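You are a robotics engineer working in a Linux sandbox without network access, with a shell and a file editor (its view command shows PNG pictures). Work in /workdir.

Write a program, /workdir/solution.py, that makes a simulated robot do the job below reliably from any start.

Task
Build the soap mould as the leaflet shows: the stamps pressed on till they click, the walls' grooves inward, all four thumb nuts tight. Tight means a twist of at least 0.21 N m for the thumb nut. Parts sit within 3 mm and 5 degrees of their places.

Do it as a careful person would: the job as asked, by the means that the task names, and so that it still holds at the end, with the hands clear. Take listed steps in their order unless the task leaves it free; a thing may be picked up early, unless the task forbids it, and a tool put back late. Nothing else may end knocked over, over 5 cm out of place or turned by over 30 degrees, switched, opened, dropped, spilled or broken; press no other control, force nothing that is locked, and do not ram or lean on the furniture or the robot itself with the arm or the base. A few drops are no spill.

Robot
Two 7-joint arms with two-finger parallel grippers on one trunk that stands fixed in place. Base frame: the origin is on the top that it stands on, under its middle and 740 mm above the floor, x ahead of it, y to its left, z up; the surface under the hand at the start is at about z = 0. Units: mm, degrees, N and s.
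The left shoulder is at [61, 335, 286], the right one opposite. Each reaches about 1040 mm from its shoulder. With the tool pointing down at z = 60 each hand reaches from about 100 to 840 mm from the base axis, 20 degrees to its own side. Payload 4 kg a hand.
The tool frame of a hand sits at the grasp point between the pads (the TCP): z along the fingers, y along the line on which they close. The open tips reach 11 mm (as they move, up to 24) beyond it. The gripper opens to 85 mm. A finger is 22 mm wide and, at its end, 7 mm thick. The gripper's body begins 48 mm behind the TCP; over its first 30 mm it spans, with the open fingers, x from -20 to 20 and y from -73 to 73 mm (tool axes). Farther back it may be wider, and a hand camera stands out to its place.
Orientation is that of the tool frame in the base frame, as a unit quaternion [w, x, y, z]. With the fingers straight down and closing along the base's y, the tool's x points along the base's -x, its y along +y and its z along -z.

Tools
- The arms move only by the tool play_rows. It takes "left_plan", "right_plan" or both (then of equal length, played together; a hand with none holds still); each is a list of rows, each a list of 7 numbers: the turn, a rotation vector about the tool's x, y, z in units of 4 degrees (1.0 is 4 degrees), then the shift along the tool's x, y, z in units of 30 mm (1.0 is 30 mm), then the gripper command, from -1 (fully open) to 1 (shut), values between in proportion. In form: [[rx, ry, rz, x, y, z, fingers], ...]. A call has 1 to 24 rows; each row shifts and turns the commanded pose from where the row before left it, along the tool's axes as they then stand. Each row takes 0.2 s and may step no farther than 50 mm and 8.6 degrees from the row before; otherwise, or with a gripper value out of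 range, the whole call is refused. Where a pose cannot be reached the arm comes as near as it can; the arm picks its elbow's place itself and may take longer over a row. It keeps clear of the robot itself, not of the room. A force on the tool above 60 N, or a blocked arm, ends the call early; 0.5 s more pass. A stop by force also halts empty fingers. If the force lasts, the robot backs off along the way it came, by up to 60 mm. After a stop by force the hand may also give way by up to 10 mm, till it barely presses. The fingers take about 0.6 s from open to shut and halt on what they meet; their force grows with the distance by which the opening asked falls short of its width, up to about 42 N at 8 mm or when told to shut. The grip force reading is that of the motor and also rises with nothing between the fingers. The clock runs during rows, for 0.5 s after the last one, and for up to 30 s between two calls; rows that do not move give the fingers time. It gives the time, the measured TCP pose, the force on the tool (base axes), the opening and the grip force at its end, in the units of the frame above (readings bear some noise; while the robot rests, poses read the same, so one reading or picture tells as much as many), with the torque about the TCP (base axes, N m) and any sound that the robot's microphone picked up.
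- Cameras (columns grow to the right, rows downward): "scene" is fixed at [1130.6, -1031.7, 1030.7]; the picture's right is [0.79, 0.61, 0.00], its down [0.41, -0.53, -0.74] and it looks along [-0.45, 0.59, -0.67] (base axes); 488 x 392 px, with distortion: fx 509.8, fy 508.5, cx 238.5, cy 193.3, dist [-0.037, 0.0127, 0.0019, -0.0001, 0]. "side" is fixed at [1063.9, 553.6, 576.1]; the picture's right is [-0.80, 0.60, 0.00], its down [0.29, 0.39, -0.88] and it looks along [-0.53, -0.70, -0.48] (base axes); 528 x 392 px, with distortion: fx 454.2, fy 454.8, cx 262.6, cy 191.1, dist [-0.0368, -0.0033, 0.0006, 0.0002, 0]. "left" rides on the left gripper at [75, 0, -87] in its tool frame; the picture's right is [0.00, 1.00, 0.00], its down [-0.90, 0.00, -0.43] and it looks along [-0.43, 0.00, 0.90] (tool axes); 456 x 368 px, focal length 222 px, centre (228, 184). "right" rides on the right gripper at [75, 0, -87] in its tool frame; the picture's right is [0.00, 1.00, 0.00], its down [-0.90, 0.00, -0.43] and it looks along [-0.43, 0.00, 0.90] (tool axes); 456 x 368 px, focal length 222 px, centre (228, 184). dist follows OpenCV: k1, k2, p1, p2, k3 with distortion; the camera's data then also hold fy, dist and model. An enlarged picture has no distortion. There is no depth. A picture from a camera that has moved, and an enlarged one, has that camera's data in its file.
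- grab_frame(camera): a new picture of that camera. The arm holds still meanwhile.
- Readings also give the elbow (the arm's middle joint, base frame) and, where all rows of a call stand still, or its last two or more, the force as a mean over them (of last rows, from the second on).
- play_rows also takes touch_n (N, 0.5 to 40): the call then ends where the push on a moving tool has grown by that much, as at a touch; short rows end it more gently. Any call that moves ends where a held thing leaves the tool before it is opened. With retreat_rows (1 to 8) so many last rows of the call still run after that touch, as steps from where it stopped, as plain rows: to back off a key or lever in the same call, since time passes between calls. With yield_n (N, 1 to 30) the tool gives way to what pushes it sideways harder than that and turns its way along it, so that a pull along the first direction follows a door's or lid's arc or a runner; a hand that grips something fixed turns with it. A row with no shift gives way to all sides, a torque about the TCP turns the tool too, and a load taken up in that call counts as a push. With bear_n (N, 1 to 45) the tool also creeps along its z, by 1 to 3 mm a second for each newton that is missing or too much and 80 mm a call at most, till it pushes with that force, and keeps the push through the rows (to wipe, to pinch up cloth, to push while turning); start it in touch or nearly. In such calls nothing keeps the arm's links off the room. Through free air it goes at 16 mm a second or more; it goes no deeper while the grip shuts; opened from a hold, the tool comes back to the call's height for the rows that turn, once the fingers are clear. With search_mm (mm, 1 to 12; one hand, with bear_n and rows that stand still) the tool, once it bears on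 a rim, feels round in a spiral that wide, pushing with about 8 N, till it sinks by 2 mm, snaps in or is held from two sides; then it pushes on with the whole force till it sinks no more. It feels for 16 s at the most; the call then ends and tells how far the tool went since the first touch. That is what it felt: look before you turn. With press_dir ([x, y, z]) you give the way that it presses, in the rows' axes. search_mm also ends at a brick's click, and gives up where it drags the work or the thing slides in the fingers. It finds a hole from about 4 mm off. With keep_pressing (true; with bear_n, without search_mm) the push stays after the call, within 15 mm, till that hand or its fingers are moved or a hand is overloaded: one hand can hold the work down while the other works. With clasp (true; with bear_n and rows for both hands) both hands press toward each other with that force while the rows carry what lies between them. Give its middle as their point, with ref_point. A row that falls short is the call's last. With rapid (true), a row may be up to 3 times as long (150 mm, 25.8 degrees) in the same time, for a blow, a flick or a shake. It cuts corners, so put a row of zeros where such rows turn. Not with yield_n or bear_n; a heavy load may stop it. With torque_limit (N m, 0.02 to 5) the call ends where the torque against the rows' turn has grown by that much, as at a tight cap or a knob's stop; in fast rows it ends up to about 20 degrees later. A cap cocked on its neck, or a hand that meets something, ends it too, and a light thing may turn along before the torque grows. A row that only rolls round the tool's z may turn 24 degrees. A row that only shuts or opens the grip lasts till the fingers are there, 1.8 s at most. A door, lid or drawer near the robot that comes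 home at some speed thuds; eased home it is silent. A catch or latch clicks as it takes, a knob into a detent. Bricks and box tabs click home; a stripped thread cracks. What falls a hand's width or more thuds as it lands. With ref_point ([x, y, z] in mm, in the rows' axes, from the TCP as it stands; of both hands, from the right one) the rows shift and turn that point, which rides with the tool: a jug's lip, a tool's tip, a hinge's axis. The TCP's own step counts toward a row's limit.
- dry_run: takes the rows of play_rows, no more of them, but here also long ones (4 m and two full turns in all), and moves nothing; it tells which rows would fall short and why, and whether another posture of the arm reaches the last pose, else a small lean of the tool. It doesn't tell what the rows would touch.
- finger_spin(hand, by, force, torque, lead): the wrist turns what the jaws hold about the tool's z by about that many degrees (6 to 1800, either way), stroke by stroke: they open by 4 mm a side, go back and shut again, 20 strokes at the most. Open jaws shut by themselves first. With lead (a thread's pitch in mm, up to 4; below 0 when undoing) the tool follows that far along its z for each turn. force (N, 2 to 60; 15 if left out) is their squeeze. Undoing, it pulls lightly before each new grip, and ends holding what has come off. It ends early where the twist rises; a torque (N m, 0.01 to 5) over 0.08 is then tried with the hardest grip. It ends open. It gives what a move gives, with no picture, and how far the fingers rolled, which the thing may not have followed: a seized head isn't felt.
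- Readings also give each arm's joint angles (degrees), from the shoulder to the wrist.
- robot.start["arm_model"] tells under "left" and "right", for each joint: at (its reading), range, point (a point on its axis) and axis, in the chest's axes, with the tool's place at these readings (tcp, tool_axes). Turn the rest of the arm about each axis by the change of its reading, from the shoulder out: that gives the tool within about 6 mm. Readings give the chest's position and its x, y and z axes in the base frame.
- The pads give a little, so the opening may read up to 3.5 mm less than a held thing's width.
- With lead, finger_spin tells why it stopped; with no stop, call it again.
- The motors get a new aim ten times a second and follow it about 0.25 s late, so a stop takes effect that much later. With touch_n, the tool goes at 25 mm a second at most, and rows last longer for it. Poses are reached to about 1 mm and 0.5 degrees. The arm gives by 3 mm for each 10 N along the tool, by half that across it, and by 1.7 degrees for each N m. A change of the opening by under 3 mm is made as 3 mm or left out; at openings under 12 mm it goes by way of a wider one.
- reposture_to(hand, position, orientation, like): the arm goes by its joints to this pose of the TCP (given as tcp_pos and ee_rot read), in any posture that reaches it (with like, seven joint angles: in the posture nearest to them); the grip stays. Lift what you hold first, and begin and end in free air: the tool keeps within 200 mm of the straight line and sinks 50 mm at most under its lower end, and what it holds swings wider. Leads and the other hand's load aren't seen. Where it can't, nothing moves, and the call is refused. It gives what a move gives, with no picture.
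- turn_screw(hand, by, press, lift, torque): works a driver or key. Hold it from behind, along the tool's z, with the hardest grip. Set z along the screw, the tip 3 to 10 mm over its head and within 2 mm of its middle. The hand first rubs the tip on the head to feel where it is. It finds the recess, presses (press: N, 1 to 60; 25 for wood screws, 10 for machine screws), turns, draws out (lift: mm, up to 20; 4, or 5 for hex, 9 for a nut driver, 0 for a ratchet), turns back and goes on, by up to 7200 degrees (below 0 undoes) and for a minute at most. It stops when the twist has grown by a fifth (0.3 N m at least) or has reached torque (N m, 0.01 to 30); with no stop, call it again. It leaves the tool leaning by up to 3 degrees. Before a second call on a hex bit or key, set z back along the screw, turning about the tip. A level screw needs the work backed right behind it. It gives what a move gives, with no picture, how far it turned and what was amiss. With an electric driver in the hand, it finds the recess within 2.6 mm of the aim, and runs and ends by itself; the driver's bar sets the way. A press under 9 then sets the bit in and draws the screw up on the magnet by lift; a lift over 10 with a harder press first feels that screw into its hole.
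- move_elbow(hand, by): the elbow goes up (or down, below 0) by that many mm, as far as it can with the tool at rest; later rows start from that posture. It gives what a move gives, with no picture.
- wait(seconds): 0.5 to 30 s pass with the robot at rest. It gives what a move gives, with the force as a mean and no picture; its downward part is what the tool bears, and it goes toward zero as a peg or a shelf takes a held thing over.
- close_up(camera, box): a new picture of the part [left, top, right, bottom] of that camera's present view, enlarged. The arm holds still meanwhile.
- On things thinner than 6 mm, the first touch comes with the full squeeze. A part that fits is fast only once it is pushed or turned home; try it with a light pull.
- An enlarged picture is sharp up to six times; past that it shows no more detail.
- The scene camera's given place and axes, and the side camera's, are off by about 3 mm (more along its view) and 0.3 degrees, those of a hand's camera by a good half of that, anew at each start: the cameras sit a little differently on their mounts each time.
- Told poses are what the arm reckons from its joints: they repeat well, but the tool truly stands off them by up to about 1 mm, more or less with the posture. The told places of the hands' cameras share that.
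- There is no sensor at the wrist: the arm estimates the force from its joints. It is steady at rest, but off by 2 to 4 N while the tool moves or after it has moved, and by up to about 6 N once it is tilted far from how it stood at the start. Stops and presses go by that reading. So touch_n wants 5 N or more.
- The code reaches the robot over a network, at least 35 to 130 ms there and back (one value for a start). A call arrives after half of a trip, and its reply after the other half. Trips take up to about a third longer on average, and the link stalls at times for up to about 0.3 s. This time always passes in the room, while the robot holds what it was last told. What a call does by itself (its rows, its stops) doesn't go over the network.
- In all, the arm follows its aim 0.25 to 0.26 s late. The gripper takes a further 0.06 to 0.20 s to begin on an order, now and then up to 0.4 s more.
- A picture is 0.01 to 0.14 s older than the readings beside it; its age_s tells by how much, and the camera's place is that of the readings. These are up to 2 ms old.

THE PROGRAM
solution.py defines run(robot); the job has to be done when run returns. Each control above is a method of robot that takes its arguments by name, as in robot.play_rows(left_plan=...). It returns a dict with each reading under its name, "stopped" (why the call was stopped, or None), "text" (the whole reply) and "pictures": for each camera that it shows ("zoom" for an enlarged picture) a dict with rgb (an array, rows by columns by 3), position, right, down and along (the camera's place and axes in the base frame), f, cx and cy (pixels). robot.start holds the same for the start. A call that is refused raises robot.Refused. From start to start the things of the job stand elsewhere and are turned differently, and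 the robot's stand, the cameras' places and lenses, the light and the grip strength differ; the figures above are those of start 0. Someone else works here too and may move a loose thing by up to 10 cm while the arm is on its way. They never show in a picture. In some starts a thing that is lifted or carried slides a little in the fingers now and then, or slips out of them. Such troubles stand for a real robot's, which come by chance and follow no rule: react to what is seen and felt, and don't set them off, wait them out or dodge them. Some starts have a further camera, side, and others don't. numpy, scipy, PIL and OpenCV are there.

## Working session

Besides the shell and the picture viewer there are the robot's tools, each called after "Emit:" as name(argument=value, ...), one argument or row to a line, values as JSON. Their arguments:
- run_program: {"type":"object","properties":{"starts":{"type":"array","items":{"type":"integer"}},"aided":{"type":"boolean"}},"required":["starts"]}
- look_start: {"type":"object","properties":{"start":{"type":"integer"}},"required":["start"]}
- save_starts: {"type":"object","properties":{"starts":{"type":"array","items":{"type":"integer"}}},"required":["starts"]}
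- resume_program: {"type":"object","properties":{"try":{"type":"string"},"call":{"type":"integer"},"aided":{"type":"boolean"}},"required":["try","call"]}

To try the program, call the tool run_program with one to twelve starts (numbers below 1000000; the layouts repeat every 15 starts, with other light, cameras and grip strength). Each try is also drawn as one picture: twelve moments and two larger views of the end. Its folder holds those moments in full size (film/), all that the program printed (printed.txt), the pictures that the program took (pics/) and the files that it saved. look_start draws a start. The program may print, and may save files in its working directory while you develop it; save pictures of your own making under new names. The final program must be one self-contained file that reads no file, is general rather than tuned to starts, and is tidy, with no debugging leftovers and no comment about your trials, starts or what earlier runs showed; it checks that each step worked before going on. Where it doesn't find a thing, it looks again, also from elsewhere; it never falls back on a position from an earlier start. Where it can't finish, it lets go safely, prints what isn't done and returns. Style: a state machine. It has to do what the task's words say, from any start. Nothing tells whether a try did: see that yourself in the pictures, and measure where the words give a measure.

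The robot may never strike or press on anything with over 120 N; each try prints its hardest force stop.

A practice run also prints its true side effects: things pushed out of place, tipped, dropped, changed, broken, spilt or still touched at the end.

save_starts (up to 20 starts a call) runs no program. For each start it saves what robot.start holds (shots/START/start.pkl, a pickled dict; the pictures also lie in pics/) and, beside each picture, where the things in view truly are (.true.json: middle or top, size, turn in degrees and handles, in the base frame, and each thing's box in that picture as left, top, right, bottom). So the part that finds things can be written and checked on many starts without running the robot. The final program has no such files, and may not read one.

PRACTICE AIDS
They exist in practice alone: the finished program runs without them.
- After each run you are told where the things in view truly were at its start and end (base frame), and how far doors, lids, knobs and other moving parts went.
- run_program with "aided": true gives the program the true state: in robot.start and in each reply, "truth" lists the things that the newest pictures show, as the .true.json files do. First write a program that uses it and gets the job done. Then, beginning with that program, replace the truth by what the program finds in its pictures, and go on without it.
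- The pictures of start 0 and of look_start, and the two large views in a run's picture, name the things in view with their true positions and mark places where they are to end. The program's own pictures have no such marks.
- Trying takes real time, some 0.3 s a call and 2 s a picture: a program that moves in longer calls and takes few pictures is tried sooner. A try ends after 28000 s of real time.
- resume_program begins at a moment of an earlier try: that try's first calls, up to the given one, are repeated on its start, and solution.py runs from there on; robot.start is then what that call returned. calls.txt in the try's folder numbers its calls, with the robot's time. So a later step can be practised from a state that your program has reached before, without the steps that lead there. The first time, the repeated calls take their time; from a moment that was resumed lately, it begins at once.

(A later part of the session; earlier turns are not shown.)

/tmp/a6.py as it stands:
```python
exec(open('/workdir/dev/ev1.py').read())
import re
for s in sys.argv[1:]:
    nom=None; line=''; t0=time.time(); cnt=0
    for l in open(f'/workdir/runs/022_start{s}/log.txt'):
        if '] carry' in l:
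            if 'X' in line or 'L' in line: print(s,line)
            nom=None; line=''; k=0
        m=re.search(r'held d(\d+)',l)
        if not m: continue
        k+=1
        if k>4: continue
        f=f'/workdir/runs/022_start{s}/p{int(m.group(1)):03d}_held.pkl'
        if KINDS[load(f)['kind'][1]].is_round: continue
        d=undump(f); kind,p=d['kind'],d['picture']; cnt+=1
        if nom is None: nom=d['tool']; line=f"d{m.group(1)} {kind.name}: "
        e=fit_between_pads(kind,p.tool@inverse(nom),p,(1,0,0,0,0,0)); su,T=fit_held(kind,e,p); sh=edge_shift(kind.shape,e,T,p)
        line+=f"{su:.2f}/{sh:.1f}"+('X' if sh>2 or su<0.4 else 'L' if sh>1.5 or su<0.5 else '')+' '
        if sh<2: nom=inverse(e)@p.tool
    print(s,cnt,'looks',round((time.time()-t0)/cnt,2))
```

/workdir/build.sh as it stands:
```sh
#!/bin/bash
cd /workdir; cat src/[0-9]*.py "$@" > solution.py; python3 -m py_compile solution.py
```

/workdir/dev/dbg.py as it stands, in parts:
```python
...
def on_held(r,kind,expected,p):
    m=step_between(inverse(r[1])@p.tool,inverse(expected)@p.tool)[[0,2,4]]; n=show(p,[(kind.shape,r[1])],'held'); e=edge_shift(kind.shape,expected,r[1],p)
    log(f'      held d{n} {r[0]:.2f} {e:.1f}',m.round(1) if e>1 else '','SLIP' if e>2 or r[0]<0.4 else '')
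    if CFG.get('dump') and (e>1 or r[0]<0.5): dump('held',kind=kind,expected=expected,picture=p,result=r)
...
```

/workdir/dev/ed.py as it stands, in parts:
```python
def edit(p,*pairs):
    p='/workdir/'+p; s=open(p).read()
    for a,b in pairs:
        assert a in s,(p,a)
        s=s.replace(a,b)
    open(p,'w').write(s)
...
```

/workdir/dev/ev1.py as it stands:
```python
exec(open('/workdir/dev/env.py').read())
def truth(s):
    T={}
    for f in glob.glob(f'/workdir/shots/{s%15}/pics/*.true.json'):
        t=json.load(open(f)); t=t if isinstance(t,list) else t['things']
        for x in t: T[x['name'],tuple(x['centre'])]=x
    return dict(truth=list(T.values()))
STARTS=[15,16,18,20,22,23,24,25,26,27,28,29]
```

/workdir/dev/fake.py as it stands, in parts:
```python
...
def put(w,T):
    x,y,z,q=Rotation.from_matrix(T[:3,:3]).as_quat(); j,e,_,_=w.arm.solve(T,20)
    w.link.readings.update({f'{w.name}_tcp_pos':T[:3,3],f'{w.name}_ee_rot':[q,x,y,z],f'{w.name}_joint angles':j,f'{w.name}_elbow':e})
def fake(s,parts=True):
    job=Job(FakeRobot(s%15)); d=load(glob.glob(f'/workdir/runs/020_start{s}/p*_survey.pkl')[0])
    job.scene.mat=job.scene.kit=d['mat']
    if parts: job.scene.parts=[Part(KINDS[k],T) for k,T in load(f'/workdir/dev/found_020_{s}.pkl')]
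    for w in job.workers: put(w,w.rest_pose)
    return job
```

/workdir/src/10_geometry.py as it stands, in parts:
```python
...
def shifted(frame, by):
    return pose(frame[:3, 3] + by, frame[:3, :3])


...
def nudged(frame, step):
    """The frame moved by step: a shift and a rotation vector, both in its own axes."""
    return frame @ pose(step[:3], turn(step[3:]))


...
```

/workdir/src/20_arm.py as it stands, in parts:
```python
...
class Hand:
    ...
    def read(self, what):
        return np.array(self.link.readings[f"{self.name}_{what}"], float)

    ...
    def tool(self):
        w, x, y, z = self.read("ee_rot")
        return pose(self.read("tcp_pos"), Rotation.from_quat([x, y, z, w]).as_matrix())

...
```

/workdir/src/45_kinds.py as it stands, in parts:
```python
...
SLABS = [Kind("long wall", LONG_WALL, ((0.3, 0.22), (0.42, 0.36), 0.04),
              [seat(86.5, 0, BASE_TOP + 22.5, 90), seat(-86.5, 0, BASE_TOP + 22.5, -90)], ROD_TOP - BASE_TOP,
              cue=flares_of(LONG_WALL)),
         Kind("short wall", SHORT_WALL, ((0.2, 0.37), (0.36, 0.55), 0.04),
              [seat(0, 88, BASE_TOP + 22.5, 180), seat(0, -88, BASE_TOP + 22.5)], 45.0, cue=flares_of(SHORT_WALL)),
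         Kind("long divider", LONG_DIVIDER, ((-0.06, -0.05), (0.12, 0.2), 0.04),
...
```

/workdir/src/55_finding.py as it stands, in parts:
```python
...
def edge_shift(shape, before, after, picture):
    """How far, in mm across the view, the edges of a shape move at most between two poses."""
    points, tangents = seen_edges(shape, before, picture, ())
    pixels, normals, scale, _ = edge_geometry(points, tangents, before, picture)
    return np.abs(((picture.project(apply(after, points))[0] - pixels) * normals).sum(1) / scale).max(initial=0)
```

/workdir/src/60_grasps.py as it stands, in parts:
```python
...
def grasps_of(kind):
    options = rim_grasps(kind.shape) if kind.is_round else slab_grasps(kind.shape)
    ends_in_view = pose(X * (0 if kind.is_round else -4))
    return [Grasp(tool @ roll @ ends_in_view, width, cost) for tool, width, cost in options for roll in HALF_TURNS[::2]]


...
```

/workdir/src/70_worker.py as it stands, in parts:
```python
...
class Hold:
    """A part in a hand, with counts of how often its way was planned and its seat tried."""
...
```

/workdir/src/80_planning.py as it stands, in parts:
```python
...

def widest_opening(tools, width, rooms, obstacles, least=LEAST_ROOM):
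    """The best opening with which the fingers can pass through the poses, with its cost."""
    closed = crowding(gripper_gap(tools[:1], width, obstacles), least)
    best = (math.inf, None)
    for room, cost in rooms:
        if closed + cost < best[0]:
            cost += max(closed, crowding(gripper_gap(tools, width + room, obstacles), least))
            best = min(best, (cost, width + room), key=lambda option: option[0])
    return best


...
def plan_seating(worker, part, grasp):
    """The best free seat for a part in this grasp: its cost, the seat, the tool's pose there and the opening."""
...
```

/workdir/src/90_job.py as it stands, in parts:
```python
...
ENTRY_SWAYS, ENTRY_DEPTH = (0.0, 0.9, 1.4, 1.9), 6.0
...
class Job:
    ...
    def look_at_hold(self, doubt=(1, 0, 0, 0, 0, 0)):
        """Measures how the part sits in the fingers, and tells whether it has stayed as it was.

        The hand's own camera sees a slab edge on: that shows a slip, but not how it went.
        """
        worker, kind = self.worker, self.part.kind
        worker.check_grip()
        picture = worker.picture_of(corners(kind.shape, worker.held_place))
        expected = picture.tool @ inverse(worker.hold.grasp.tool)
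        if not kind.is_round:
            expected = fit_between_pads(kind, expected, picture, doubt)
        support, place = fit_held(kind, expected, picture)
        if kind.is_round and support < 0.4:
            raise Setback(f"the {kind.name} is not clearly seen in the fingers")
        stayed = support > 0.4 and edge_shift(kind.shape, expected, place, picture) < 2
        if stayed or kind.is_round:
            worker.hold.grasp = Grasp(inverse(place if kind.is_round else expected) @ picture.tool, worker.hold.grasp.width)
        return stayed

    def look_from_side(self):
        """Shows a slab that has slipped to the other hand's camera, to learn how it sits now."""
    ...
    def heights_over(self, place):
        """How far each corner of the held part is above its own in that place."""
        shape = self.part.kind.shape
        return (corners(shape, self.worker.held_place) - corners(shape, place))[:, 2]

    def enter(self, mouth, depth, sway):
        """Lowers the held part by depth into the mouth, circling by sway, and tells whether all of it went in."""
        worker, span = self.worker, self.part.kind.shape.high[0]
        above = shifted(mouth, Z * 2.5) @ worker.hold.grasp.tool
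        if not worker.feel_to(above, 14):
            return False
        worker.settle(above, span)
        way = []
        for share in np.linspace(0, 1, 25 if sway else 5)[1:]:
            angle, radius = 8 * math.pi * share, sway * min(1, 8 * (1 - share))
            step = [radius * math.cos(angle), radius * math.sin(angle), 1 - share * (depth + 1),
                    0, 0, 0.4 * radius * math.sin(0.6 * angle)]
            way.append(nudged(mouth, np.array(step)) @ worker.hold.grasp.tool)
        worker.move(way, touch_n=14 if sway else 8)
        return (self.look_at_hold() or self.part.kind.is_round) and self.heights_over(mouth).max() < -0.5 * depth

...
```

```bash
cd /workdir && cat src/55_finding.py && cat /tmp/a2.py; cat dev/ed.py
```

```text
# ---------------------------------------------------------------- finding things in pictures

SEARCH_LOW, SEARCH_HIGH = np.array([-330.0, -640.0]), np.array([300.0, 600.0])


def within_search(point, mat):
    spot = apply(inverse(mat), point)[:2]
    return (SEARCH_LOW < spot).all() and (spot < SEARCH_HIGH).all() and gap(point, [(LEAFLET_ZONE, mat @ LEAFLET_FOOT)]) > 0


def picture_lines(picture, shortest):
    """Both ends, in pixels, of each clear straight edge in a picture; the longest come first."""
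    detector = cv2.createLineSegmentDetector(quant=1.0)
    images = (cv2.cvtColor(picture.rgb, cv2.COLOR_RGB2GRAY), np.clip(128 + 150 * picture.chroma[..., 0], 0, 255))
    found = [detector.detect(image.astype(np.uint8))[0] for image in images]
    lines = np.concatenate([np.zeros((0, 2, 2))] + [f.reshape(-1, 2, 2) for f in found if f is not None])
    lengths = np.linalg.norm(lines[:, 1] - lines[:, 0], axis=1)
    kept = []
    for line in lines[np.argsort(-lengths)[:(lengths > shortest).sum()]]:
        normal = unit(line[1] - line[0])[::-1] * (1, -1)
        clear = np.median(picture.edge_strength(np.linspace(*line, 9), normal)[0]) > 0.5 * CLEAR_EDGE
        if clear and not any(lies_along(line, other, 1.5) for other in kept):
            kept.append(line)
    return np.array(kept).reshape(-1, 2, 2)


def lies_along(line, other, tolerance):
    """Whether a line lies on another one, in a picture or in space."""
    length, along = np.linalg.norm(other[1] - other[0]), unit(other[1] - other[0])
    shares = (line - other[0]) @ along
    return 0 < shares.mean() < length and np.linalg.norm(line - other[0] - shares[:, None] * along, axis=1).max() < tolerance


def at_height(picture, rays, heights):
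    return picture.eye + rays * ((heights - picture.eye[2]) / np.minimum(rays[..., 2], -0.05))[..., None]


def box_marks(half, places, pictures):
    """For many poses of a box, how well (0 to 1) the pictures show its long edges and its short ones."""
    signs = np.array([np.insert(pair, axis, 0) for axis in range(3) for pair in itertools.product((-1, 1), repeat=2)])
    reach = (signs == 0) * half
    ends = [apply_each(places, signs * half + s * reach) for s in (-1, 1)]
    marks, counts = np.zeros((2, len(places), 12))
    for picture in pictures:
        eye = np.einsum("nji,nj->ni", places[:, :3, :3], picture.eye - places[:, :3, 3])
        facing = (eye[:, None] * signs > half + 20).any(-1)
        for edges, count in ((slice(0, 4), 14), (slice(4, 12), 3)):
            mark, seen = picture.line_marks(ends[0][:, edges], ends[1][:, edges], count)
            marks[:, edges] += mark * facing[:, edges]
            counts[:, edges] += seen * facing[:, edges]
    return marks[:, :4].sum(1) / (counts[:, :4].sum(1) + 8), marks[:, 4:].sum(1) / (counts[:, 4:].sum(1) + 4)


def find_base(pictures):
    """The kit frame, either way round, from the edges of the base. None if it isn't seen."""
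    half = np.array([*PLATE[1][:2], 0.0])
    places = []
    for picture in pictures:
        for a, b in at_height(picture, picture.rays(picture_lines(picture, 35)), PLATE[1][2]):
            if not 60 < np.linalg.norm(b - a) < 290:
                continue
            for axis, side in itertools.product((0, 1), (-1, 1)):
                frame = pose((a + b) / 2, turn(Z * (heading(b - a) - 90 * axis)))
                room = max(half[axis] - np.linalg.norm(b - a) / 2, 0) + 6
                places += [frame @ pose(np.roll([slide, side * half[1 - axis]], axis).tolist() + [0])
                           for slide in np.arange(-room, room, 2.5)]
    if not places:
        return None
    places = np.array(places)
    outlines = apply_each(places, np.array([(-1, -1, 0), (1, -1, 0), (1, 1, 0), (-1, 1, 0)]) * half)
    marks, counts = np.sum([p.line_marks(outlines, np.roll(outlines, 1, 1), 12) for p in pictures], 0)
    tried, best = [], (0.45, None)
    for place in places[np.argsort(-np.sqrt(marks / (counts + 3)).sum(1))[:400]]:
        if len(tried) < 12 and all(np.linalg.norm(place[:3, 3] - other) > 6 for other in tried):
            tried.append(place[:3, 3])
            kit = fit_edges(BASE, shifted(place, -Z * PLATE[1][2]), pictures, reach=6, doubt=(8, 8, 1, 0.1, 0.1, 4))
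            support, count = edge_support(BASE, kit, pictures, slack=2.5)
            best = max(best, (support * count / (count + 40), kit), key=lambda entry: entry[0])
    return best[1]


def measure_grey(lens, mat, pictures):
    """Takes the camera's colour cast from the grey mat."""
    spots = np.stack(np.meshgrid(np.arange(-105, 210, 8.0), np.arange(-385, 385, 8.0), MAT_TOP), -1).reshape(-1, 3)
    pixels = [picture.project(apply(mat, spots))[0] for picture in pictures]
    chroma = np.concatenate([lookup(p.chroma, where[p.holds(where)]) for p, where in zip(pictures, pixels)])
    for width in (0.25, 0.15, 0.08):
        near = np.linalg.norm(chroma - lens.grey, axis=1) < width
        if near.sum() > 50:
            lens.grey = np.median(chroma[near], 0)


def lift_line(picture, line, others):
    """The two likeliest places in space of a line in a picture, as the other pictures tell, with scores."""
    rays = picture.rays(line)
    rough = at_height(picture, rays, np.full(2, 35.0))
    slopes = np.array([0, 0.02, -0.02, 0.04, -0.04, 0.06, -0.06, 0.09, -0.09, 0.13, -0.13, 0.18, -0.18, 0.25, -0.25])
    heights, slopes = (grid.ravel() for grid in np.meshgrid(np.arange(-2, 125, 2.0), slopes))
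    rises = slopes * np.linalg.norm(rough[1] - rough[0]) / 2
    starts, ends = at_height(picture, rays[0], heights - rises), at_height(picture, rays[1], heights + rises)
    marks, counts = sum((np.array(other.line_marks(starts, ends, 6)) for other in others
                         if other.holds(other.project(rough)[0], -20).any()), np.zeros((2, len(rises))))
    score = marks / (counts + 5) - 0.25 * np.abs(slopes)
    first = score.argmax()
    second = (score * (np.abs(heights - heights[first]) > 8)).argmax()
    return [(score[index], np.array([starts[index], ends[index]])) for index in (first, second)]


def slab_lines(kinds, pictures, mat, known):
    """For each kind, edges in space that have its colour beside them and that no known shape explains."""
    lines = {kind: [] for kind in kinds}
    for picture in pictures:
        others = [p for p in pictures if 40 < np.linalg.norm(p.eye - picture.eye) < 420]
        for line in picture_lines(picture, 30):
            beside = np.linspace(*line, 9) + np.array([-2.5, 2.5])[:, None, None] * unit(line[1] - line[0])[::-1] * (1, -1)
            fitting = [kind for kind in kinds if picture.tint(kind.colour, beside).mean(1).max() > 0.4]
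            if fitting and within_search(at_height(picture, picture.rays(line.mean(0)), 35.0), mat):
                options = lift_line(picture, line, others)
                if options[0][1][:, 2].max() > 4 and not any(
                        shape.distance(apply(inverse(place), options[0][1])).max() < 3 for shape, place in known):
                    for kind, (score, ends) in itertools.product(fitting, options):
                        lines[kind].append((score * min(np.linalg.norm(ends[1] - ends[0]), 160) ** 0.5, ends))
    for kind in kinds:
        ranked, lines[kind] = sorted(lines[kind], key=lambda entry: -entry[0]), []
        for _, ends in ranked:
            if len(lines[kind]) < 50 and not any(lies_along(ends, other, 2.5) for other in lines[kind]):
                lines[kind].append(ends)
    return lines


def colour_share(kind, place, pictures, others=()):
    """How much of the surface of a placed part has the colour of its kind in the pictures."""
    skin = kind.shape.skin(6.0 if kind.is_round else 9.0) * (0.97, 0.8, 0.9)
    marks = [np.zeros(1)]
    for picture in pictures:
        seen = apply(place, skin[~picture.misses(apply(place, skin), others)])
        marks.append(picture.tint(kind.colour, picture.project(seen)[0]))
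    return np.concatenate(marks).mean()


def likelihood(half, places):
    """How likely (0 to 1) each pose of a slab is: most stand or lie flat on the mat or the table."""
    foot = places[:, 2, 3] - np.abs(places[:, 2, :3]) @ half
    return np.interp(foot, (-9, -5, 17, 28), (0, 1, 1, 0.7)) * (1 - 0.3 * np.abs(places[:, 2, 1] * places[:, 2, 2]))


def slab_guess(kind, a, b, pictures):
    """The likeliest pose of a slab that has the line from a to b as one of its long edges, with a score."""
    half = kind.shape.high
    room = half[0] - np.linalg.norm(b - a) / 2 + 8
    if room < 0:
        return 0.0, None
    along = unit(b - a)
    across = unit(np.cross(Z, along))
    frame = pose((a + b) / 2, np.column_stack([along, across, np.cross(along, across)]))
    places = np.array([frame @ spun(X * roll) @ pose((0, side * half[1], -half[2]))
                       for roll in range(0, 360, 10) for side in (-1, 1)])
    middles = places[:, :3, 3]
    tints = sum(p.tint(kind.colour, p.project(middles[:, None] + np.linspace(a - b, b - a, 5) * 0.4)[0]).mean(1) for p in pictures)
    seen = sum(p.holds(p.project(middles)[0]) for p in pictures)
    score = (box_marks(np.array([half[0] - room + 8, *half[1:]]), places, pictures)[0]
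             * np.minimum(2 * tints / (seen + 0.1), 1) * likelihood(half, places))
    if score.max() < 0.12:
        return 0.0, None
    places = np.array([place @ pose(X * slide) for place in places[np.argsort(-score)[:3]]
                       for slide in np.arange(-room, room + 1, 1.5)])
    long_edges, short_edges = box_marks(half, places, pictures)
    score = (long_edges + 0.7 * short_edges) * likelihood(half, places)
    return score.max(), places[score.argmax()]


def fit_slab(kind, guess, pictures, others, reach=3.0):
    """Fits a slab to the pictures in each way round that it could lie. Gives its edge support and pose."""
    doubt = (5, 3, 3, 6, 2, 2)
    place = guess
    for span in (reach, 1.5):
        options = [place @ flip for flip in HALF_TURNS]
        place = max(options, key=lambda option: edge_support(kind.shape, option, pictures, others, span / 2)[0])
        place = fit_edges(kind.shape, place, pictures, others, span, doubt, rounds=5)
    return max(((edge_support(kind.shape, place @ flip, pictures, others)[0], place @ flip) for flip in HALF_TURNS),
               key=lambda entry: entry[0])


def right_way_up(kind, place, pictures, others):
    """The pose, turned over if the pictures show the part's cue on its other side, or if either side may be up."""
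    def evidence(option):
        return sum((edge_marks(kind.cue, option, picture, others, 0.5)[0] - chance).sum() for picture in pictures)

    if kind.cue is None:
        return max((place @ twin for twin in kind.twins), key=lambda option: option[2, 2])
    chance = 0.52 if kind.is_round else 0.32
    return max(place, place @ pose(Z * (kind.shape.low + kind.shape.high)) @ HALF_TURNS[1], key=evidence)


def views_of(point, pictures, margin=-40):
    return [picture for picture in pictures if picture.holds(picture.project(point)[0], margin)]


def find_slabs(wanted, pictures, mat, known):
    """Poses for the slabs wanted (a count for each kind), as a list of kind and pose."""
    guesses = []
    for kind, lines in slab_lines([kind for kind in SLABS if wanted[kind]], pictures, mat, known).items():
        guesses += [(*slab_guess(kind, a, b, views_of((a + b) / 2, pictures)), kind) for a, b in lines]
    guesses = sorted((guess for guess in guesses if guess[0] > 0.3), key=lambda guess: -guess[0])
    fits, tried = [], []
    for _, guess, kind in guesses:
        alike = [place for other, place in tried if other is kind]
        if len(alike) >= 6 + 6 * wanted[kind] or any(np.linalg.norm(guess[:3, 3] - place[:3, 3]) < 4 for place in alike):
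            continue
        views = views_of(guess[:3, 3], pictures)
        _, place = fit_slab(kind, guess, views, ())
        tried.append((kind, guess))
        support, count = edge_support(kind.shape, place, views, known, 0.8)
        support *= count / (count + 60) * math.sqrt(likelihood(kind.shape.high, place[None])[0])
        fits.append((support + 0.5 * min(colour_share(kind, place, views, known), 0.8), kind, place))
    found = []
    for score, kind, place in sorted(fits, key=lambda fit: -fit[0]):
        placed = [(other.shape, where) for other, where in found]
        if (score > 0.8 and sum(other is kind for other, _ in found) < wanted[kind]
                and shape_gap(kind.shape, place, [*known, *placed]) > -2.5
                and all(np.linalg.norm(place[:3, 3] - where[:3, 3]) > 8 for _, where in placed)):
            found.append((kind, place))
    return found


def colour_spots(colour, pictures, mat, known):
    """Places just above a known shape where the pictures agree on a patch as large as a stamp, best first."""
    cells = np.stack(np.meshgrid(*(np.arange(a, b, 3.0) for a, b in zip(SEARCH_LOW, SEARCH_HIGH)), indexing="ij"), -1)
    heights = np.arange(4.0, 112.0, 4.0)
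    votes, views = np.zeros((2, len(heights), *cells.shape[:2]), np.float32)
    for picture in pictures:
        pixels = np.stack(np.meshgrid(*map(np.arange, picture.size)), -1)
        tint = picture.tint(colour, pixels).astype(np.float32)
        radius = 15 * picture.focal / picture.eye[2]
        patch = cv2.GaussianBlur(tint, (0, 0), 0.5 * radius) - 0.6 * cv2.GaussianBlur(tint, (0, 0), 1.5 * radius)
        layers = np.dstack([patch, np.ones_like(patch)])
        view = np.array([[picture.focal, 0, picture.centre[0]], [0, picture.focal, picture.centre[1]], [0, 0, 1]])
        view = view @ (inverse(picture.camera) @ mat)[:3]
        for level, height in enumerate(heights):
            grid = np.array([[0, 3, SEARCH_LOW[0]], [3, 0, SEARCH_LOW[1]], [0, 0, height], [0, 0, 1]])
            vote, seen = cv2.split(cv2.warpPerspective(layers, view @ grid, cells.shape[1::-1],
                                                       flags=cv2.INTER_LINEAR | cv2.WARP_INVERSE_MAP))
            votes[level] += vote
            views[level] += seen
    score = votes / (views + 1.5) * (views > 1.5)
    level, row, column = np.nonzero(score > 0.05)
    spots = apply(mat, np.column_stack([cells[row, column], heights[level]]))[np.argsort(-score[level, row, column])]
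    gaps = np.min([shape.distance(apply(inverse(place), spots)) for shape, place in known], 0)
    spots, peaks = spots[(gaps > 5) & (gaps < 19)], []
    while len(spots):
        peaks.append(spots[0])
        spots = spots[np.linalg.norm(spots - spots[0], axis=1) > 20]
    return peaks


def spread_directions(count):
    z = 1 - 2 * np.arange(count) / (count - 1)
    angles = np.arange(count) * np.pi * (3 - math.sqrt(5))
    return np.column_stack([np.sqrt(1 - z ** 2) * np.cos(angles), np.sqrt(1 - z ** 2) * np.sin(angles), z])


def round_guesses(kind, middle, pictures, others):
    """The likeliest few poses of a round part near a point, by its edges and the colour within them."""
    shifts = np.stack(np.meshgrid(*[np.arange(-3, 3.1, 1.5)] * 2, np.arange(-6, 6.1, 2.0)), -1).reshape(-1, 3)
    pictures = [picture for picture in pictures if not picture.misses(middle[None], others)[0]]
    moves = [(picture.project(middle + shifts)[0] - picture.project(middle)[0])[:, None] for picture in pictures]
    guesses = []
    for axis in spread_directions(140):
        place = pose(middle, turn(swing(Z, axis)))
        marks, count = np.zeros(len(shifts)), 10
        for picture, move in zip(pictures, moves):
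            points, tangents = (half[::2] for half in kind.shape.edges(apply(inverse(place), picture.eye)))
            pixels, ahead, within = picture.project(apply(place, [points, points + 0.1 * tangents, 0.9 * points]))[0]
            marks += (picture.marks(pixels + move, ahead - pixels) + 0.5 * picture.tint(kind.colour, within + move)).sum(1)
            count += len(pixels)
        guesses.append((marks.max() / count, shifted(place, shifts[marks.argmax()])))
    kept = []
    for _, place in sorted(guesses, key=lambda guess: -guess[0]):
        if len(kept) < 3 and all(abs(place[:3, 2] @ other[:3, 2]) < 0.9 for other in kept):
            kept.append(place)
    return kept


def fit_round(kinds, middle, pictures, others, guesses=()):
    """The best fit of a stamp or nut near a point: a score for its edges and for resting on something, kind and pose."""
    coarse = [picture.coarse(middle, 1.0) for picture in pictures]
    fits = []
    for kind in kinds:
        for guess in [*guesses, *round_guesses(kind, middle, coarse, others)]:
            guess = fit_edges(kind.shape, guess, coarse, others, 2.5, (4, 4, 4, 15, 15, 0.1), rounds=4)
            for flip in HALF_TURNS[:2]:
                place = fit_edges(kind.shape, guess @ flip, pictures, others, 1.5, (3, 3, 3, 8, 8, 0.1), rounds=4)
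                afloat = np.clip(abs(shape_gap(kind.shape, place, others)) - 1.5, 0, 6)
                fits.append((edge_support(kind.shape, place, pictures, others)[0] - 0.04 * afloat, kind, place))
    score, kind, place = max(fits, key=lambda fit: fit[0])
    axis = place[:3, 2]
    return score, kind, pose(place[:3, 3], turn(Z * heading(axis)) @ turn(Y * angle_between(Z, axis)))


def look_alikes(kind):
    return [other for other in (*STAMPS, NUTS) if other.colour == kind.colour]


def find_rounds(wanted, pictures, mat, known):
    """Poses for the stamps and nuts wanted (a count for each kind), as a list of kind and pose."""
    found = []
    for first in STAMPS:
        kinds = [kind for kind in look_alikes(first) if wanted[kind]]
        missing = sum(wanted[kind] for kind in kinds)
        for middle in colour_spots(first.colour, pictures, mat, known)[:missing + 8] if missing else ():
            others = [*known, *((kind.shape, place) for kind, place in found)]
            if missing and gap(middle, others) > 4 and within_search(middle, mat):
                score, kind, place = fit_round(kinds, middle, views_of(middle, pictures, 5), others)
                if score > 0.5 and gap(place[:3, 3], others) > 2.5:
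                    found.append((kind, place))
                    missing -= 1
    return found


def even_weights(ways):
    """Weights under which the few edges that run across a picture count as much as those that run down it."""
    across = np.abs(ways[:, 0]) > np.abs(ways[:, 1])
    return (across / (across.sum() + 2) + ~across / ((~across).sum() + 2)) / 2


def slips(tool, opening, pitch_step, shift_step):
    """The turns between the pads, and the shifts along them, that a held part may have made."""
    pivot = tool @ pose(Z * (tip_reach(opening) - 8))
    shifts = np.stack(np.meshgrid(np.arange(-12, 12.1, shift_step), 0, np.arange(-9, 16, shift_step)), -1)
    return ([pivot @ spun(Y * pitch) @ inverse(pivot) for pitch in np.arange(-42, 43, pitch_step)],
            shifts.reshape(-1, 3) @ tool[:3, :3].T)


def slipped_places(kind, expected, picture, turns, shifts, others=()):
    """The likeliest few poses of a held part after one of the turns and one of the shifts."""
    coarse, guesses = picture.coarse(expected[:3, 3], 1 / np.linalg.norm(shifts[1] - shifts[0])), []
    for place in turns @ expected:
        points, tangents = seen_edges(kind.shape, place, picture, others)
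        ways = np.subtract(*coarse.project(apply(place, [points + 0.1 * tangents, points]))[0])
        scores = coarse.marks(coarse.project(apply(place, points) + shifts[:, None])[0], ways) @ even_weights(ways)
        guesses.append((scores.max(), shifted(place, shifts[scores.argmax()])))
    return [place for _, place in sorted(guesses, key=lambda guess: -guess[0])[:5]]


def fit_between_pads(kind, guess, picture, doubt):
    """Fits a held part, which the pads leave free only to slide along them and to turn about their line of closing."""
    picture.jaw_margin = -2.5
    closing = np.abs(picture.tool[:3, 1] @ guess[:3, :3]).round()
    return fit_edges(kind.shape, guess, [picture], (), 1.5, np.r_[1 - closing, closing] * doubt + 0.01)


def fit_held(kind, expected, picture):
    """Where a held part is, even if it has slipped: its edge support and its pose."""
    def fit(guess):
        place = fit_between_pads(kind, guess, picture, (2, 2, 2, 3, 3, 3))
        marks, normals = edge_marks(kind.shape, place, picture, (), 0.5)
        return 0.4 + (marks - 0.4) @ even_weights(normals), place

    near = fit(expected)
    guesses = slipped_places(kind, expected, picture, *slips(picture.tool, picture.opening, 1.5, 0.7))
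    far = max(map(fit, guesses), key=lambda entry: entry[0])
    return far if far[0] > near[0] + (0.05 if kind.is_round else 0.12) else near


def fit_from_side(kind, expected, tool, opening, picture):
    """Where a slab is that the hand in the picture holds: its edge support and its pose."""
    hand = [(gripper_shape(round(opening)), tool)]
    closing = np.abs(tool[:3, 1] @ expected[:3, :3]).round()
    doubt = np.r_[3 - 2.5 * closing, 0.3 + 3 * closing]
    places = [fit_edges(kind.shape, guess, [picture], hand, 2.5, doubt)
              for guess in slipped_places(kind, expected, picture, *slips(tool, opening, 1.0, 1.2), hand)]
    return max(((edge_support(kind.shape, place, [picture], hand, 0.6)[0], place) for place in places),
               key=lambda entry: entry[0])


def edge_shift(shape, before, after, picture):
    """How far, in mm across the view, the edges of a shape move at most between two poses."""
    points, tangents = seen_edges(shape, before, picture, ())
    pixels, normals, scale, _ = edge_geometry(points, tangents, before, picture)
    return np.abs(((picture.project(apply(after, points))[0] - pixels) * normals).sum(1) / scale).max(initial=0)
exec(open('/workdir/dev/ev1.py').read())
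for s in [int(a) for a in sys.argv[1:]] or STARTS:
    d=undump(glob.glob(f'/workdir/runs/020_start{s}/p*_survey.pkl')[0]); tr=truth(s); t0=time.time()
    wanted={k:v for k,v in d['wanted']}; known=[tuple(x) for x in d['known']]
    sl=find_slabs(wanted,d['pictures'],d['mat'],known); t1=time.time()
    ro=find_rounds(wanted,d['pictures'],d['mat'],known+[(k.shape,T) for k,T in sl])
    pickle.dump([(k.name,T) for k,T in sl+ro],open(f'/workdir/dev/found_020_{s}.pkl','wb'))
    bad=[(k.name,round(match_truth(tr,k,T)[0],1)) for k,T in sl+ro if match_truth(tr,k,T)[0]>4.5]
    missed=[(t['name'],apply(inverse(d['mat']),t['centre']).round(),t.get('tilt')) for t in tr['truth'] if any(x in t['name'] for x in('stamp','nut','wall','divider','clamp')) and min(np.linalg.norm(np.array(t['centre'])-T[:3,3]) for _,T in sl+ro)>8]
    print(s,len(sl),len(ro),'bad',bad,'missed',missed,round(t1-t0),round(time.time()-t1))
def edit(p,*pairs):
    p='/workdir/'+p; s=open(p).read()
    for a,b in pairs:
        assert a in s,(p,a)
        s=s.replace(a,b)
    open(p,'w').write(s)
def swap(p,a,b,new):
    """replace the text from a up to (not including) b"""
    p='/workdir/'+p; s=open(p).read(); i=s.index(a); j=s.index(b,i) if b else len(s)
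    open(p,'w').write(s[:i]+new+s[j:])
```

```bash
cd /workdir && cp /tmp/a2.py dev/a2.py; cp /tmp/a6.py dev/a6.py; sed -i "s/known=\[tuple(x) for x in d\['known'\]\]/known=[tuple(x) for x in d['known']]; known.insert(2,(RACKS,d['mat']))/" dev/a2.py && grep -n "RACKS" src/*.py && python3 - <<'E'
from dev.ed import *
edit('src/90_job.py',("edge_shift(kind.shape, expected, place, picture) < 2\n","edge_shift(kind.shape, expected, place, picture) < 2.6\n"),
("        return (self.look_at_hold() or self.part.kind.is_round) and self.heights_over(mouth).max() < -0.5 * depth",
"        trusted = self.look_at_hold() or self.part.kind.is_round or sway == ENTRY_SWAYS[-1]\n        return trusted and self.heights_over(mouth).max() < -0.5 * depth"))
E
timeout 560 python3 -u dev/a2.py 15 16 18 20 22 23 24 > /tmp/o1 2>&1 & cd /workdir; timeout 560 python3 -u dev/a2.py 25 26 27 28 29 > /tmp/o2 2>&1; wait; cat /tmp/o1 /tmp/o2
```

```text
src/40_shapes.py:201:RACKS = Shape([((2.3 - half_x, y + side * apart - 2.5, MAT_TOP), (2.3 + half_x, y + side * apart + 2.5, MAT_TOP + 12))
src/52_scene.py:81:        return [(TABLE, self.mat), (MAT, self.mat), (RACKS, self.mat), (BASE, self.kit), *parts]
15 9 9 bad [] missed [('mint soap stamp', array([223.,  73.,  14.]), 47)] 16 26
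16 9 10 bad [] missed [] 18 28
18 9 10 bad [] missed [] 15 27
20 9 10 bad [] missed [] 14 22
22 9 10 bad [] missed [] 17 26
23 9 10 bad [] missed [] 15 17
24 9 10 bad [] missed [] 15 18
25 9 10 bad [] missed [] 16 24
26 9 9 bad [] missed [] 15 25
27 9 10 bad [] missed [] 15 22
28 9 10 bad [] missed [] 16 25
29 9 10 bad [] missed [] 15 28
```

```bash
cd /workdir && sed -i "s/'SLIP' if e>2 or/'SLIP' if e>2.6 or/" dev/dbg.py && echo '{"max_setbacks":8,"dump":1,"no_tighten":1}' > dev/cfg.json && ./build.sh dev/dbg.py && cat dev/fake.py && df -h /workdir | tail -1 && du -sh runs
```

```text
exec(open('/workdir/dev/ev1.py').read())
class FakeRobot:
    class Refused(Exception): pass
    def __init__(s,layout): s.start=load(f'/workdir/shots/{layout}/start.pkl')
def put(w,T):
    x,y,z,q=Rotation.from_matrix(T[:3,:3]).as_quat(); j,e,_,_=w.arm.solve(T,20)
    w.link.readings.update({f'{w.name}_tcp_pos':T[:3,3],f'{w.name}_ee_rot':[q,x,y,z],f'{w.name}_joint angles':j,f'{w.name}_elbow':e})
def fake(s,parts=True):
    job=Job(FakeRobot(s%15)); d=load(glob.glob(f'/workdir/runs/020_start{s}/p*_survey.pkl')[0])
    job.scene.mat=job.scene.kit=d['mat']
    if parts: job.scene.parts=[Part(KINDS[k],T) for k,T in load(f'/workdir/dev/found_020_{s}.pkl')]
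    for w in job.workers: put(w,w.rest_pose)
    return job
/dev/vda        252G  5.6G   76G   7% /
4.2G	runs
```

```bash
cd /workdir && cat src/20_arm.py | sed -n 75,194p
```

```text
            joints, _, _, slack = self.solve(tools, swivel)
            best.append(np.minimum(slack, (160 - np.abs(joints[..., 6])) * 0.7) - 0.25 * abs(swivel - SWIVELS[0]))
        return np.max(best, axis=0)

    def strain(self, tools):
        """A cost for each pose that grows near the arm's limits and is endless beyond them."""
        ease = self.ease(np.asarray(tools))
        return np.where(ease > 2, 1.5 * np.maximum(20 - ease, 0), math.inf)

    def sweep(self, start, goal, yaw_change, step=45.0):
        """Like glide, but with the wrist on an arc round the shoulder."""
        for share in 0.85 ** np.arange(20):
            way = np.array([start, *glide(start, goal, yaw_change, step * share, 8 * share)])
            wrists = (way[:, :2, 3] - WRIST_TO_TCP * way[:, :2, 2] - self.shoulder[:2]) @ (1, 1j)
            moves = np.exp(np.linspace(*np.log(wrists[[0, -1]]), len(way))) - wrists
            way[:, :2, 3] += np.column_stack([moves.real, moves.imag])
            if np.linalg.norm(np.diff(way[:, :3, 3], axis=0), axis=1).max() <= step:
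                break
        return list(way[1:])


def glide(start, goal, yaw_change=None, step=45.0, turn_step=8.0):
    """Poses along a straight way from start to goal, the turn split into yaw and lean."""
    yaw, lean = yaw_and_lean(start[:3, :3])
    goal_yaw, goal_lean = yaw_and_lean(goal[:3, :3])
    if yaw_change is None:
        yaw_change = wrap(goal_yaw - yaw)
    way = goal[:3, 3] - start[:3, 3]
    bend = np.linalg.norm(goal_lean - lean)
    angle = math.hypot(yaw_change, bend) + 0.5 * bend * math.radians(np.linalg.norm(lean + goal_lean) / 2)
    count = max(1, math.ceil(np.linalg.norm(way) / step), math.ceil(angle / turn_step))
    return [pose(start[:3, 3] + t * way, tool_rotation(yaw + t * yaw_change, lean + t * (goal_lean - lean)))
            for t in np.arange(1, count + 1) / count]


class Link:
    """The robot, with its newest readings."""

    def __init__(self, robot):
        self.robot = robot
        self.readings = dict(robot.start)
        self.heard = ""

    def call(self, control, **arguments):
        try:
            reply = getattr(self.robot, control)(**arguments)
        except self.robot.Refused as refusal:
            raise Setback(f"{control} was refused: {refusal}") from refusal
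        self.readings.update(reply)
        self.heard += "".join(line for line in reply["text"].splitlines() if line.startswith("heard"))
        return reply


class Hand:
    """One arm with its gripper and camera."""

    def __init__(self, link, name):
        self.link, self.name = link, name
        self.arm = Arm(name, link.readings)
        self.command = -1.0
        self.lens = Lens(link.robot.start["pictures"][name], self.tool)

    def read(self, what):
        return np.array(self.link.readings[f"{self.name}_{what}"], float)

    @property
    def tool(self):
        w, x, y, z = self.read("ee_rot")
        return pose(self.read("tcp_pos"), Rotation.from_quat([x, y, z, w]).as_matrix())

    @property
    def opening(self):
        return float(self.read("opening"))

    @property
    def swivel(self):
        return self.arm.swivel_of(self.tool, self.read("elbow"))

    def play(self, poses, rest=0, **options):
        """Goes through the poses, counted from where the tool stands, and gives the last reply."""
        rows, before = [], self.tool
        for after in poses:
            step = step_between(before, after)
            rows.append([*(step[3:] / 4).tolist(), *(step[:3] / 30).tolist(), self.command])
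            before = after
        rows += [[0.0] * 6 + [self.command]] * rest
        for first in range(0, len(rows), 24):
            reply = self.link.call("play_rows", **{f"{self.name}_plan": rows[first:first + 24]}, **options)
            if reply["stopped"]:
                break
        return reply

    def yaw_change(self, start, goal):
        """The turn about the upright from start to goal, the way round for which the wrist has room."""
        change = wrap(yaw_and_lean(goal[:3, :3])[0] - yaw_and_lean(start[:3, :3])[0])
        way = np.array([self.tool, start, *glide(start, goal, change)])
        rolls = np.unwrap(self.arm.solve(way, np.linspace(self.swivel, SWIVELS[0], len(way)))[0][:, 6], period=360)
        end = self.read("joint angles")[6] + rolls[-1] - rolls[0]
        return change + (abs(end) > 185) * self.arm.side * math.copysign(360, end)

    def miss(self, goal):
        step = step_between(self.tool, goal)
        return np.linalg.norm(step[:3]), np.linalg.norm(step[3:])

    def open_to(self, width):
        self.command = float(np.interp(width, [0, 7.6, 20.9, 42.8, 51.2, 69.0, FULL_OPENING],
                                       [1, 0.8, 0.5, 0, -0.2, -0.6, -1]))
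        self.play([], rest=1)

    def picture(self, box):
        reply = self.link.call("close_up", camera=self.name, box=[float(v) for v in box])
        return Picture(reply["pictures"]["zoom"], self.lens, self.tool, self.opening)

    def picture_of(self, points):
        """A picture enlarged on the points."""
        pixels = self.lens.pixels(apply(inverse(self.tool), points))
        middle = (pixels.min(0) + pixels.max(0)).clip(0, 2 * self.lens.size) / 2
        half = np.maximum(np.abs(pixels.clip(0, self.lens.size) - middle).max(0) + 10, self.lens.size / 12)
        return self.picture([*(middle - half).clip(0, self.lens.size * 5 / 6), *(middle + half).clip(self.lens.size / 6, self.lens.size)])
```

```bash
cd /workdir && cat src/30_picture.py
```

```text
# ---------------------------------------------------------------- pictures

CLEAR_EDGE = 0.03
DIRECTIONS = 16


def direction_index(ways):
    return np.round(np.arctan2(ways[..., 1], ways[..., 0]) / np.pi * DIRECTIONS).astype(int) % DIRECTIONS


def camera_pose(data):
    axes = np.array([data["right"], data["down"], data["along"]], float).T
    return pose(data["position"], Rotation.from_matrix(axes).as_matrix())


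def lookup(image, pixels):
    """Values of an image at pixel positions of any shape, zero outside."""
    flat = np.asarray(pixels, np.float32).reshape(-1, 2)
    grid = np.zeros((-(-max(len(flat), 1) // 1024) * 1024, 2), np.float32)
    grid[:len(flat)] = flat
    values = cv2.remap(image, grid.reshape(-1, 1024, 2), None, cv2.INTER_LINEAR)
    return values.reshape(len(grid), -1)[:len(flat)].reshape(pixels.shape[:-1] + image.shape[2:])


class Lens:
    """A hand camera: its told place on the tool, its true place seen from there, and its colour cast."""

    def __init__(self, data, tool):
        self.mount, self.fix = inverse(tool) @ camera_pose(data), np.eye(4)
        self.focal, self.centre = data["f"], np.array([data["cx"], data["cy"]])
        self.size = np.array(np.shape(data["rgb"])[1::-1], float)
        self.grey = np.array([0.04, 0.08], np.float32)

    def pixels(self, points):
        """Where points, given in the tool's frame, lie in the whole view."""
        local = apply(inverse(self.mount @ self.fix), points)
        return self.centre + self.focal * local[..., :2] / np.maximum(local[..., 2:], 10)


class Picture:
    """A picture without distortion, with the camera and the hand as they stood."""

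    def __init__(self, data, lens, reading, opening):
        self.data, self.rgb = data, np.asarray(data["rgb"])
        self.focal = float(data["f"])
        self.centre = np.array([data["cx"], data["cy"]], float) - 0.5
        self.size = np.array(self.rgb.shape[1::-1], float)
        self.told, self.lens, self.reading, self.opening = camera_pose(data), lens, reading, opening
        self.jaw_margin = 1.0
        smooth = cv2.GaussianBlur(self.rgb.astype(np.float32), (0, 0), 0.9)
        level = cv2.GaussianBlur(smooth.mean(2), (0, 0), 4)[..., None] + 40
        self.slope_u = cv2.Scharr(smooth, cv2.CV_32F, 1, 0, scale=1 / 32) / level
        self.slope_v = cv2.Scharr(smooth, cv2.CV_32F, 0, 1, scale=1 / 32) / level

    def coarse(self, point, scale):
        """A smaller copy that has so many pixels to a mm at the point."""
        factor = min(scale * np.linalg.norm(point - self.eye) / self.focal, 1.0)
        data = {key: self.data[key] * factor for key in ("f", "cx", "cy")}
        data["rgb"] = cv2.resize(self.rgb, None, fx=factor, fy=factor, interpolation=cv2.INTER_AREA)
        return Picture(self.data | data, self.lens, self.reading, self.opening)

    @property
    def camera(self):
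        return self.told @ self.lens.fix

    @property
    def tool(self):
        """The tool's pose, which the camera's data give more finely than the arm's reading."""
        return self.told @ inverse(self.lens.mount)

    @property
    def eye(self):
        return self.camera[:3, 3]

    def project(self, points):
        """Pixels and depths of points."""
        local = apply(inverse(self.camera), points)
        depth = np.maximum(local[..., 2], 1.0)
        return self.centre + self.focal * local[..., :2] / depth[..., None], depth

    def holds(self, pixels, margin=2):
        inside = (pixels >= margin) & (pixels <= self.size - 1 - margin)
        return inside[..., 0] & inside[..., 1]

    def misses(self, points, others=()):
        """Whether each point lies outside the picture, or behind the hand or one of the placed shapes."""
        missed = ~self.holds(self.project(points)[0], 4)
        jaws = jaws_shape(round(self.opening)), self.tool, self.jaw_margin
        for shape, place, grow in [jaws, *((*other, -0.5) for other in others)]:
            back = inverse(place)
            missed[~missed] = shape.hides(apply(back, points[~missed]), apply(back, self.eye), grow)
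        return missed

    def rays(self, pixels):
        flat = (np.asarray(pixels, float) - self.centre) / self.focal
        return unit(np.concatenate([flat, np.ones_like(flat[..., :1])], -1) @ self.camera[:3, :3].T)

    def edge_strength(self, pixels, normals):
        """Relative change of colour across the normals, less the change along the edge."""
        du, dv = lookup(self.slope_u, pixels), lookup(self.slope_v, pixels)
        across = du * normals[..., :1] + dv * normals[..., 1:]
        along = dv * normals[..., :1] - du * normals[..., 1:]
        return np.sqrt((across ** 2).sum(-1)), np.sqrt((along ** 2).sum(-1))

    def edge_maps(self):
        """For each of several edge directions, how clearly each pixel lies on such an edge (0 to 255)."""
        uu, uv, vv = ((a * b).sum(2) for a, b in itertools.combinations_with_replacement((self.slope_u, self.slope_v), 2))
        maps = []
        for angle in np.arange(DIRECTIONS) * np.pi / DIRECTIONS:
            c, s = math.cos(angle), math.sin(angle)
            along = np.maximum(uu * c * c + 2 * uv * c * s + vv * s * s, 0)
            strength = np.maximum(np.sqrt(np.maximum(uu + vv - along, 0)) - np.sqrt(along) - 0.004, 0)
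            maps.append((255 * strength / (strength + CLEAR_EDGE)).astype(np.uint8))
        return np.array(maps)

    def marks(self, pixels, ways):
        """How clearly (0 to 1) each pixel lies on an edge that runs the given way."""
        inside = self.holds(pixels)
        column, row = np.moveaxis((pixels * inside[..., None] + 0.5).astype(np.int32), -1, 0)
        return self.edge_maps[direction_index(ways), row, column] * inside / np.float32(255)

    def line_marks(self, starts, ends, count):
        """For lines in space: the summed edge marks of so many points on each, and how many are in view."""
        a, b = (self.project(points)[0].astype(np.float32)[..., None, :] for points in (starts, ends))
        pixels = a + (b - a) * ((np.arange(count, dtype=np.float32) + 0.5) / count)[:, None]
        return self.marks(pixels, b - a).sum(-1), self.holds(pixels).sum(-1)

    def chroma(self):
        """The logarithms of red over green and of green over blue."""
        logs = np.log(cv2.GaussianBlur(self.rgb.astype(np.float32), (0, 0), 0.7) + 4)
        return logs[..., :2] - logs[..., 1:]

    def tint(self, colour, pixels):
        """How well (0 to 1) the pixels match a colour, given as a range of chroma and a tolerance."""
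        low, high, tolerance = colour
        chroma = lookup(self.chroma, pixels) - self.lens.grey
        off = np.maximum(np.maximum(low - chroma, chroma - high), 0)
        return np.exp(-0.5 * (off ** 2).sum(-1) / tolerance ** 2) * self.holds(pixels)
```

```bash
cd /workdir && cat >> dev/fake.py <<'E'
def mock(job):
    W={w.name:w for w in job.workers}
    def call(control,**k):
        if control=='play_rows':
            for n,w in W.items():
                T=w.tool
                for r in k.get(n+'_plan',[]): T=nudged(T,np.r_[np.array(r[3:6])*30,np.array(r[:3])*4])
                if n+'_plan' in k: put(w,T)
            return dict(stopped=None,text='')
        if control=='close_up':
            w=W[k['camera']]; C=w.tool@w.lens.mount; b=k['box']; z=min(456/(b[2]-b[0]),368/(b[3]-b[1]))
            return dict(pictures=dict(zoom=dict(position=C[:3,3],right=C[:3,0],down=C[:3,1],along=C[:3,2],f=222*z,cx=(228-b[0])*z,cy=(184-b[1])*z,rgb=np.random.randint(0,255,(int((b[3]-b[1])*z),int((b[2]-b[0])*z),3)).astype(np.uint8))))
        print('call',control); return dict(stopped=None,text='')
    job.link.call=call
E
cat > /tmp/t1.py <<'E'
exec(open('/workdir/dev/fake.py').read())
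for s in (15,16,20,23,25,27):
  for hand in (0,1):
    job=fake(s); mock(job); w=job.worker=job.workers[hand]
    kind=SLABS[(s+hand)%5]; job.part=[p for p in job.scene.parts if p.kind is kind][0]
    g=min((g for g in grasps_of(kind) if g.can_seat),key=lambda g:g.cost)
    job.link.readings[w.name+'_opening']=g.width
    w.hold=Hold(job.part,g); _,seat,tool,_=plan_seating(w,job.part,g)
    if tool is None: print(s,hand,'none'); continue
    put(w,shifted(tool,Z*110)); t0=time.time()
    try: job.look_from_side()
    except Setback as e: print(s,hand,kind.name,e,round(time.time()-t0,1))
    else: print(s,hand,kind.name,'ok',round(time.time()-t0,1))
E
timeout 500 python3 -u /tmp/t1.py
```

```text
15 0 long wall the long wall is not clearly seen in the fingers 1.0
15 1 short wall ok 0.9
16 0 short wall ok 0.8
16 1 long divider the long divider is not clearly seen in the fingers 0.4
20 0 long wall ok 1.5
20 1 short wall ok 0.8
23 0 cross divider ok 0.9
23 1 clamp bar the clamp bar is not clearly seen in the fingers 0.6
25 0 long wall the long wall is not clearly seen in the fingers 1.0
25 1 short wall ok 1.1
27 0 long divider ok 1.3
27 1 cross divider ok 1.1
```

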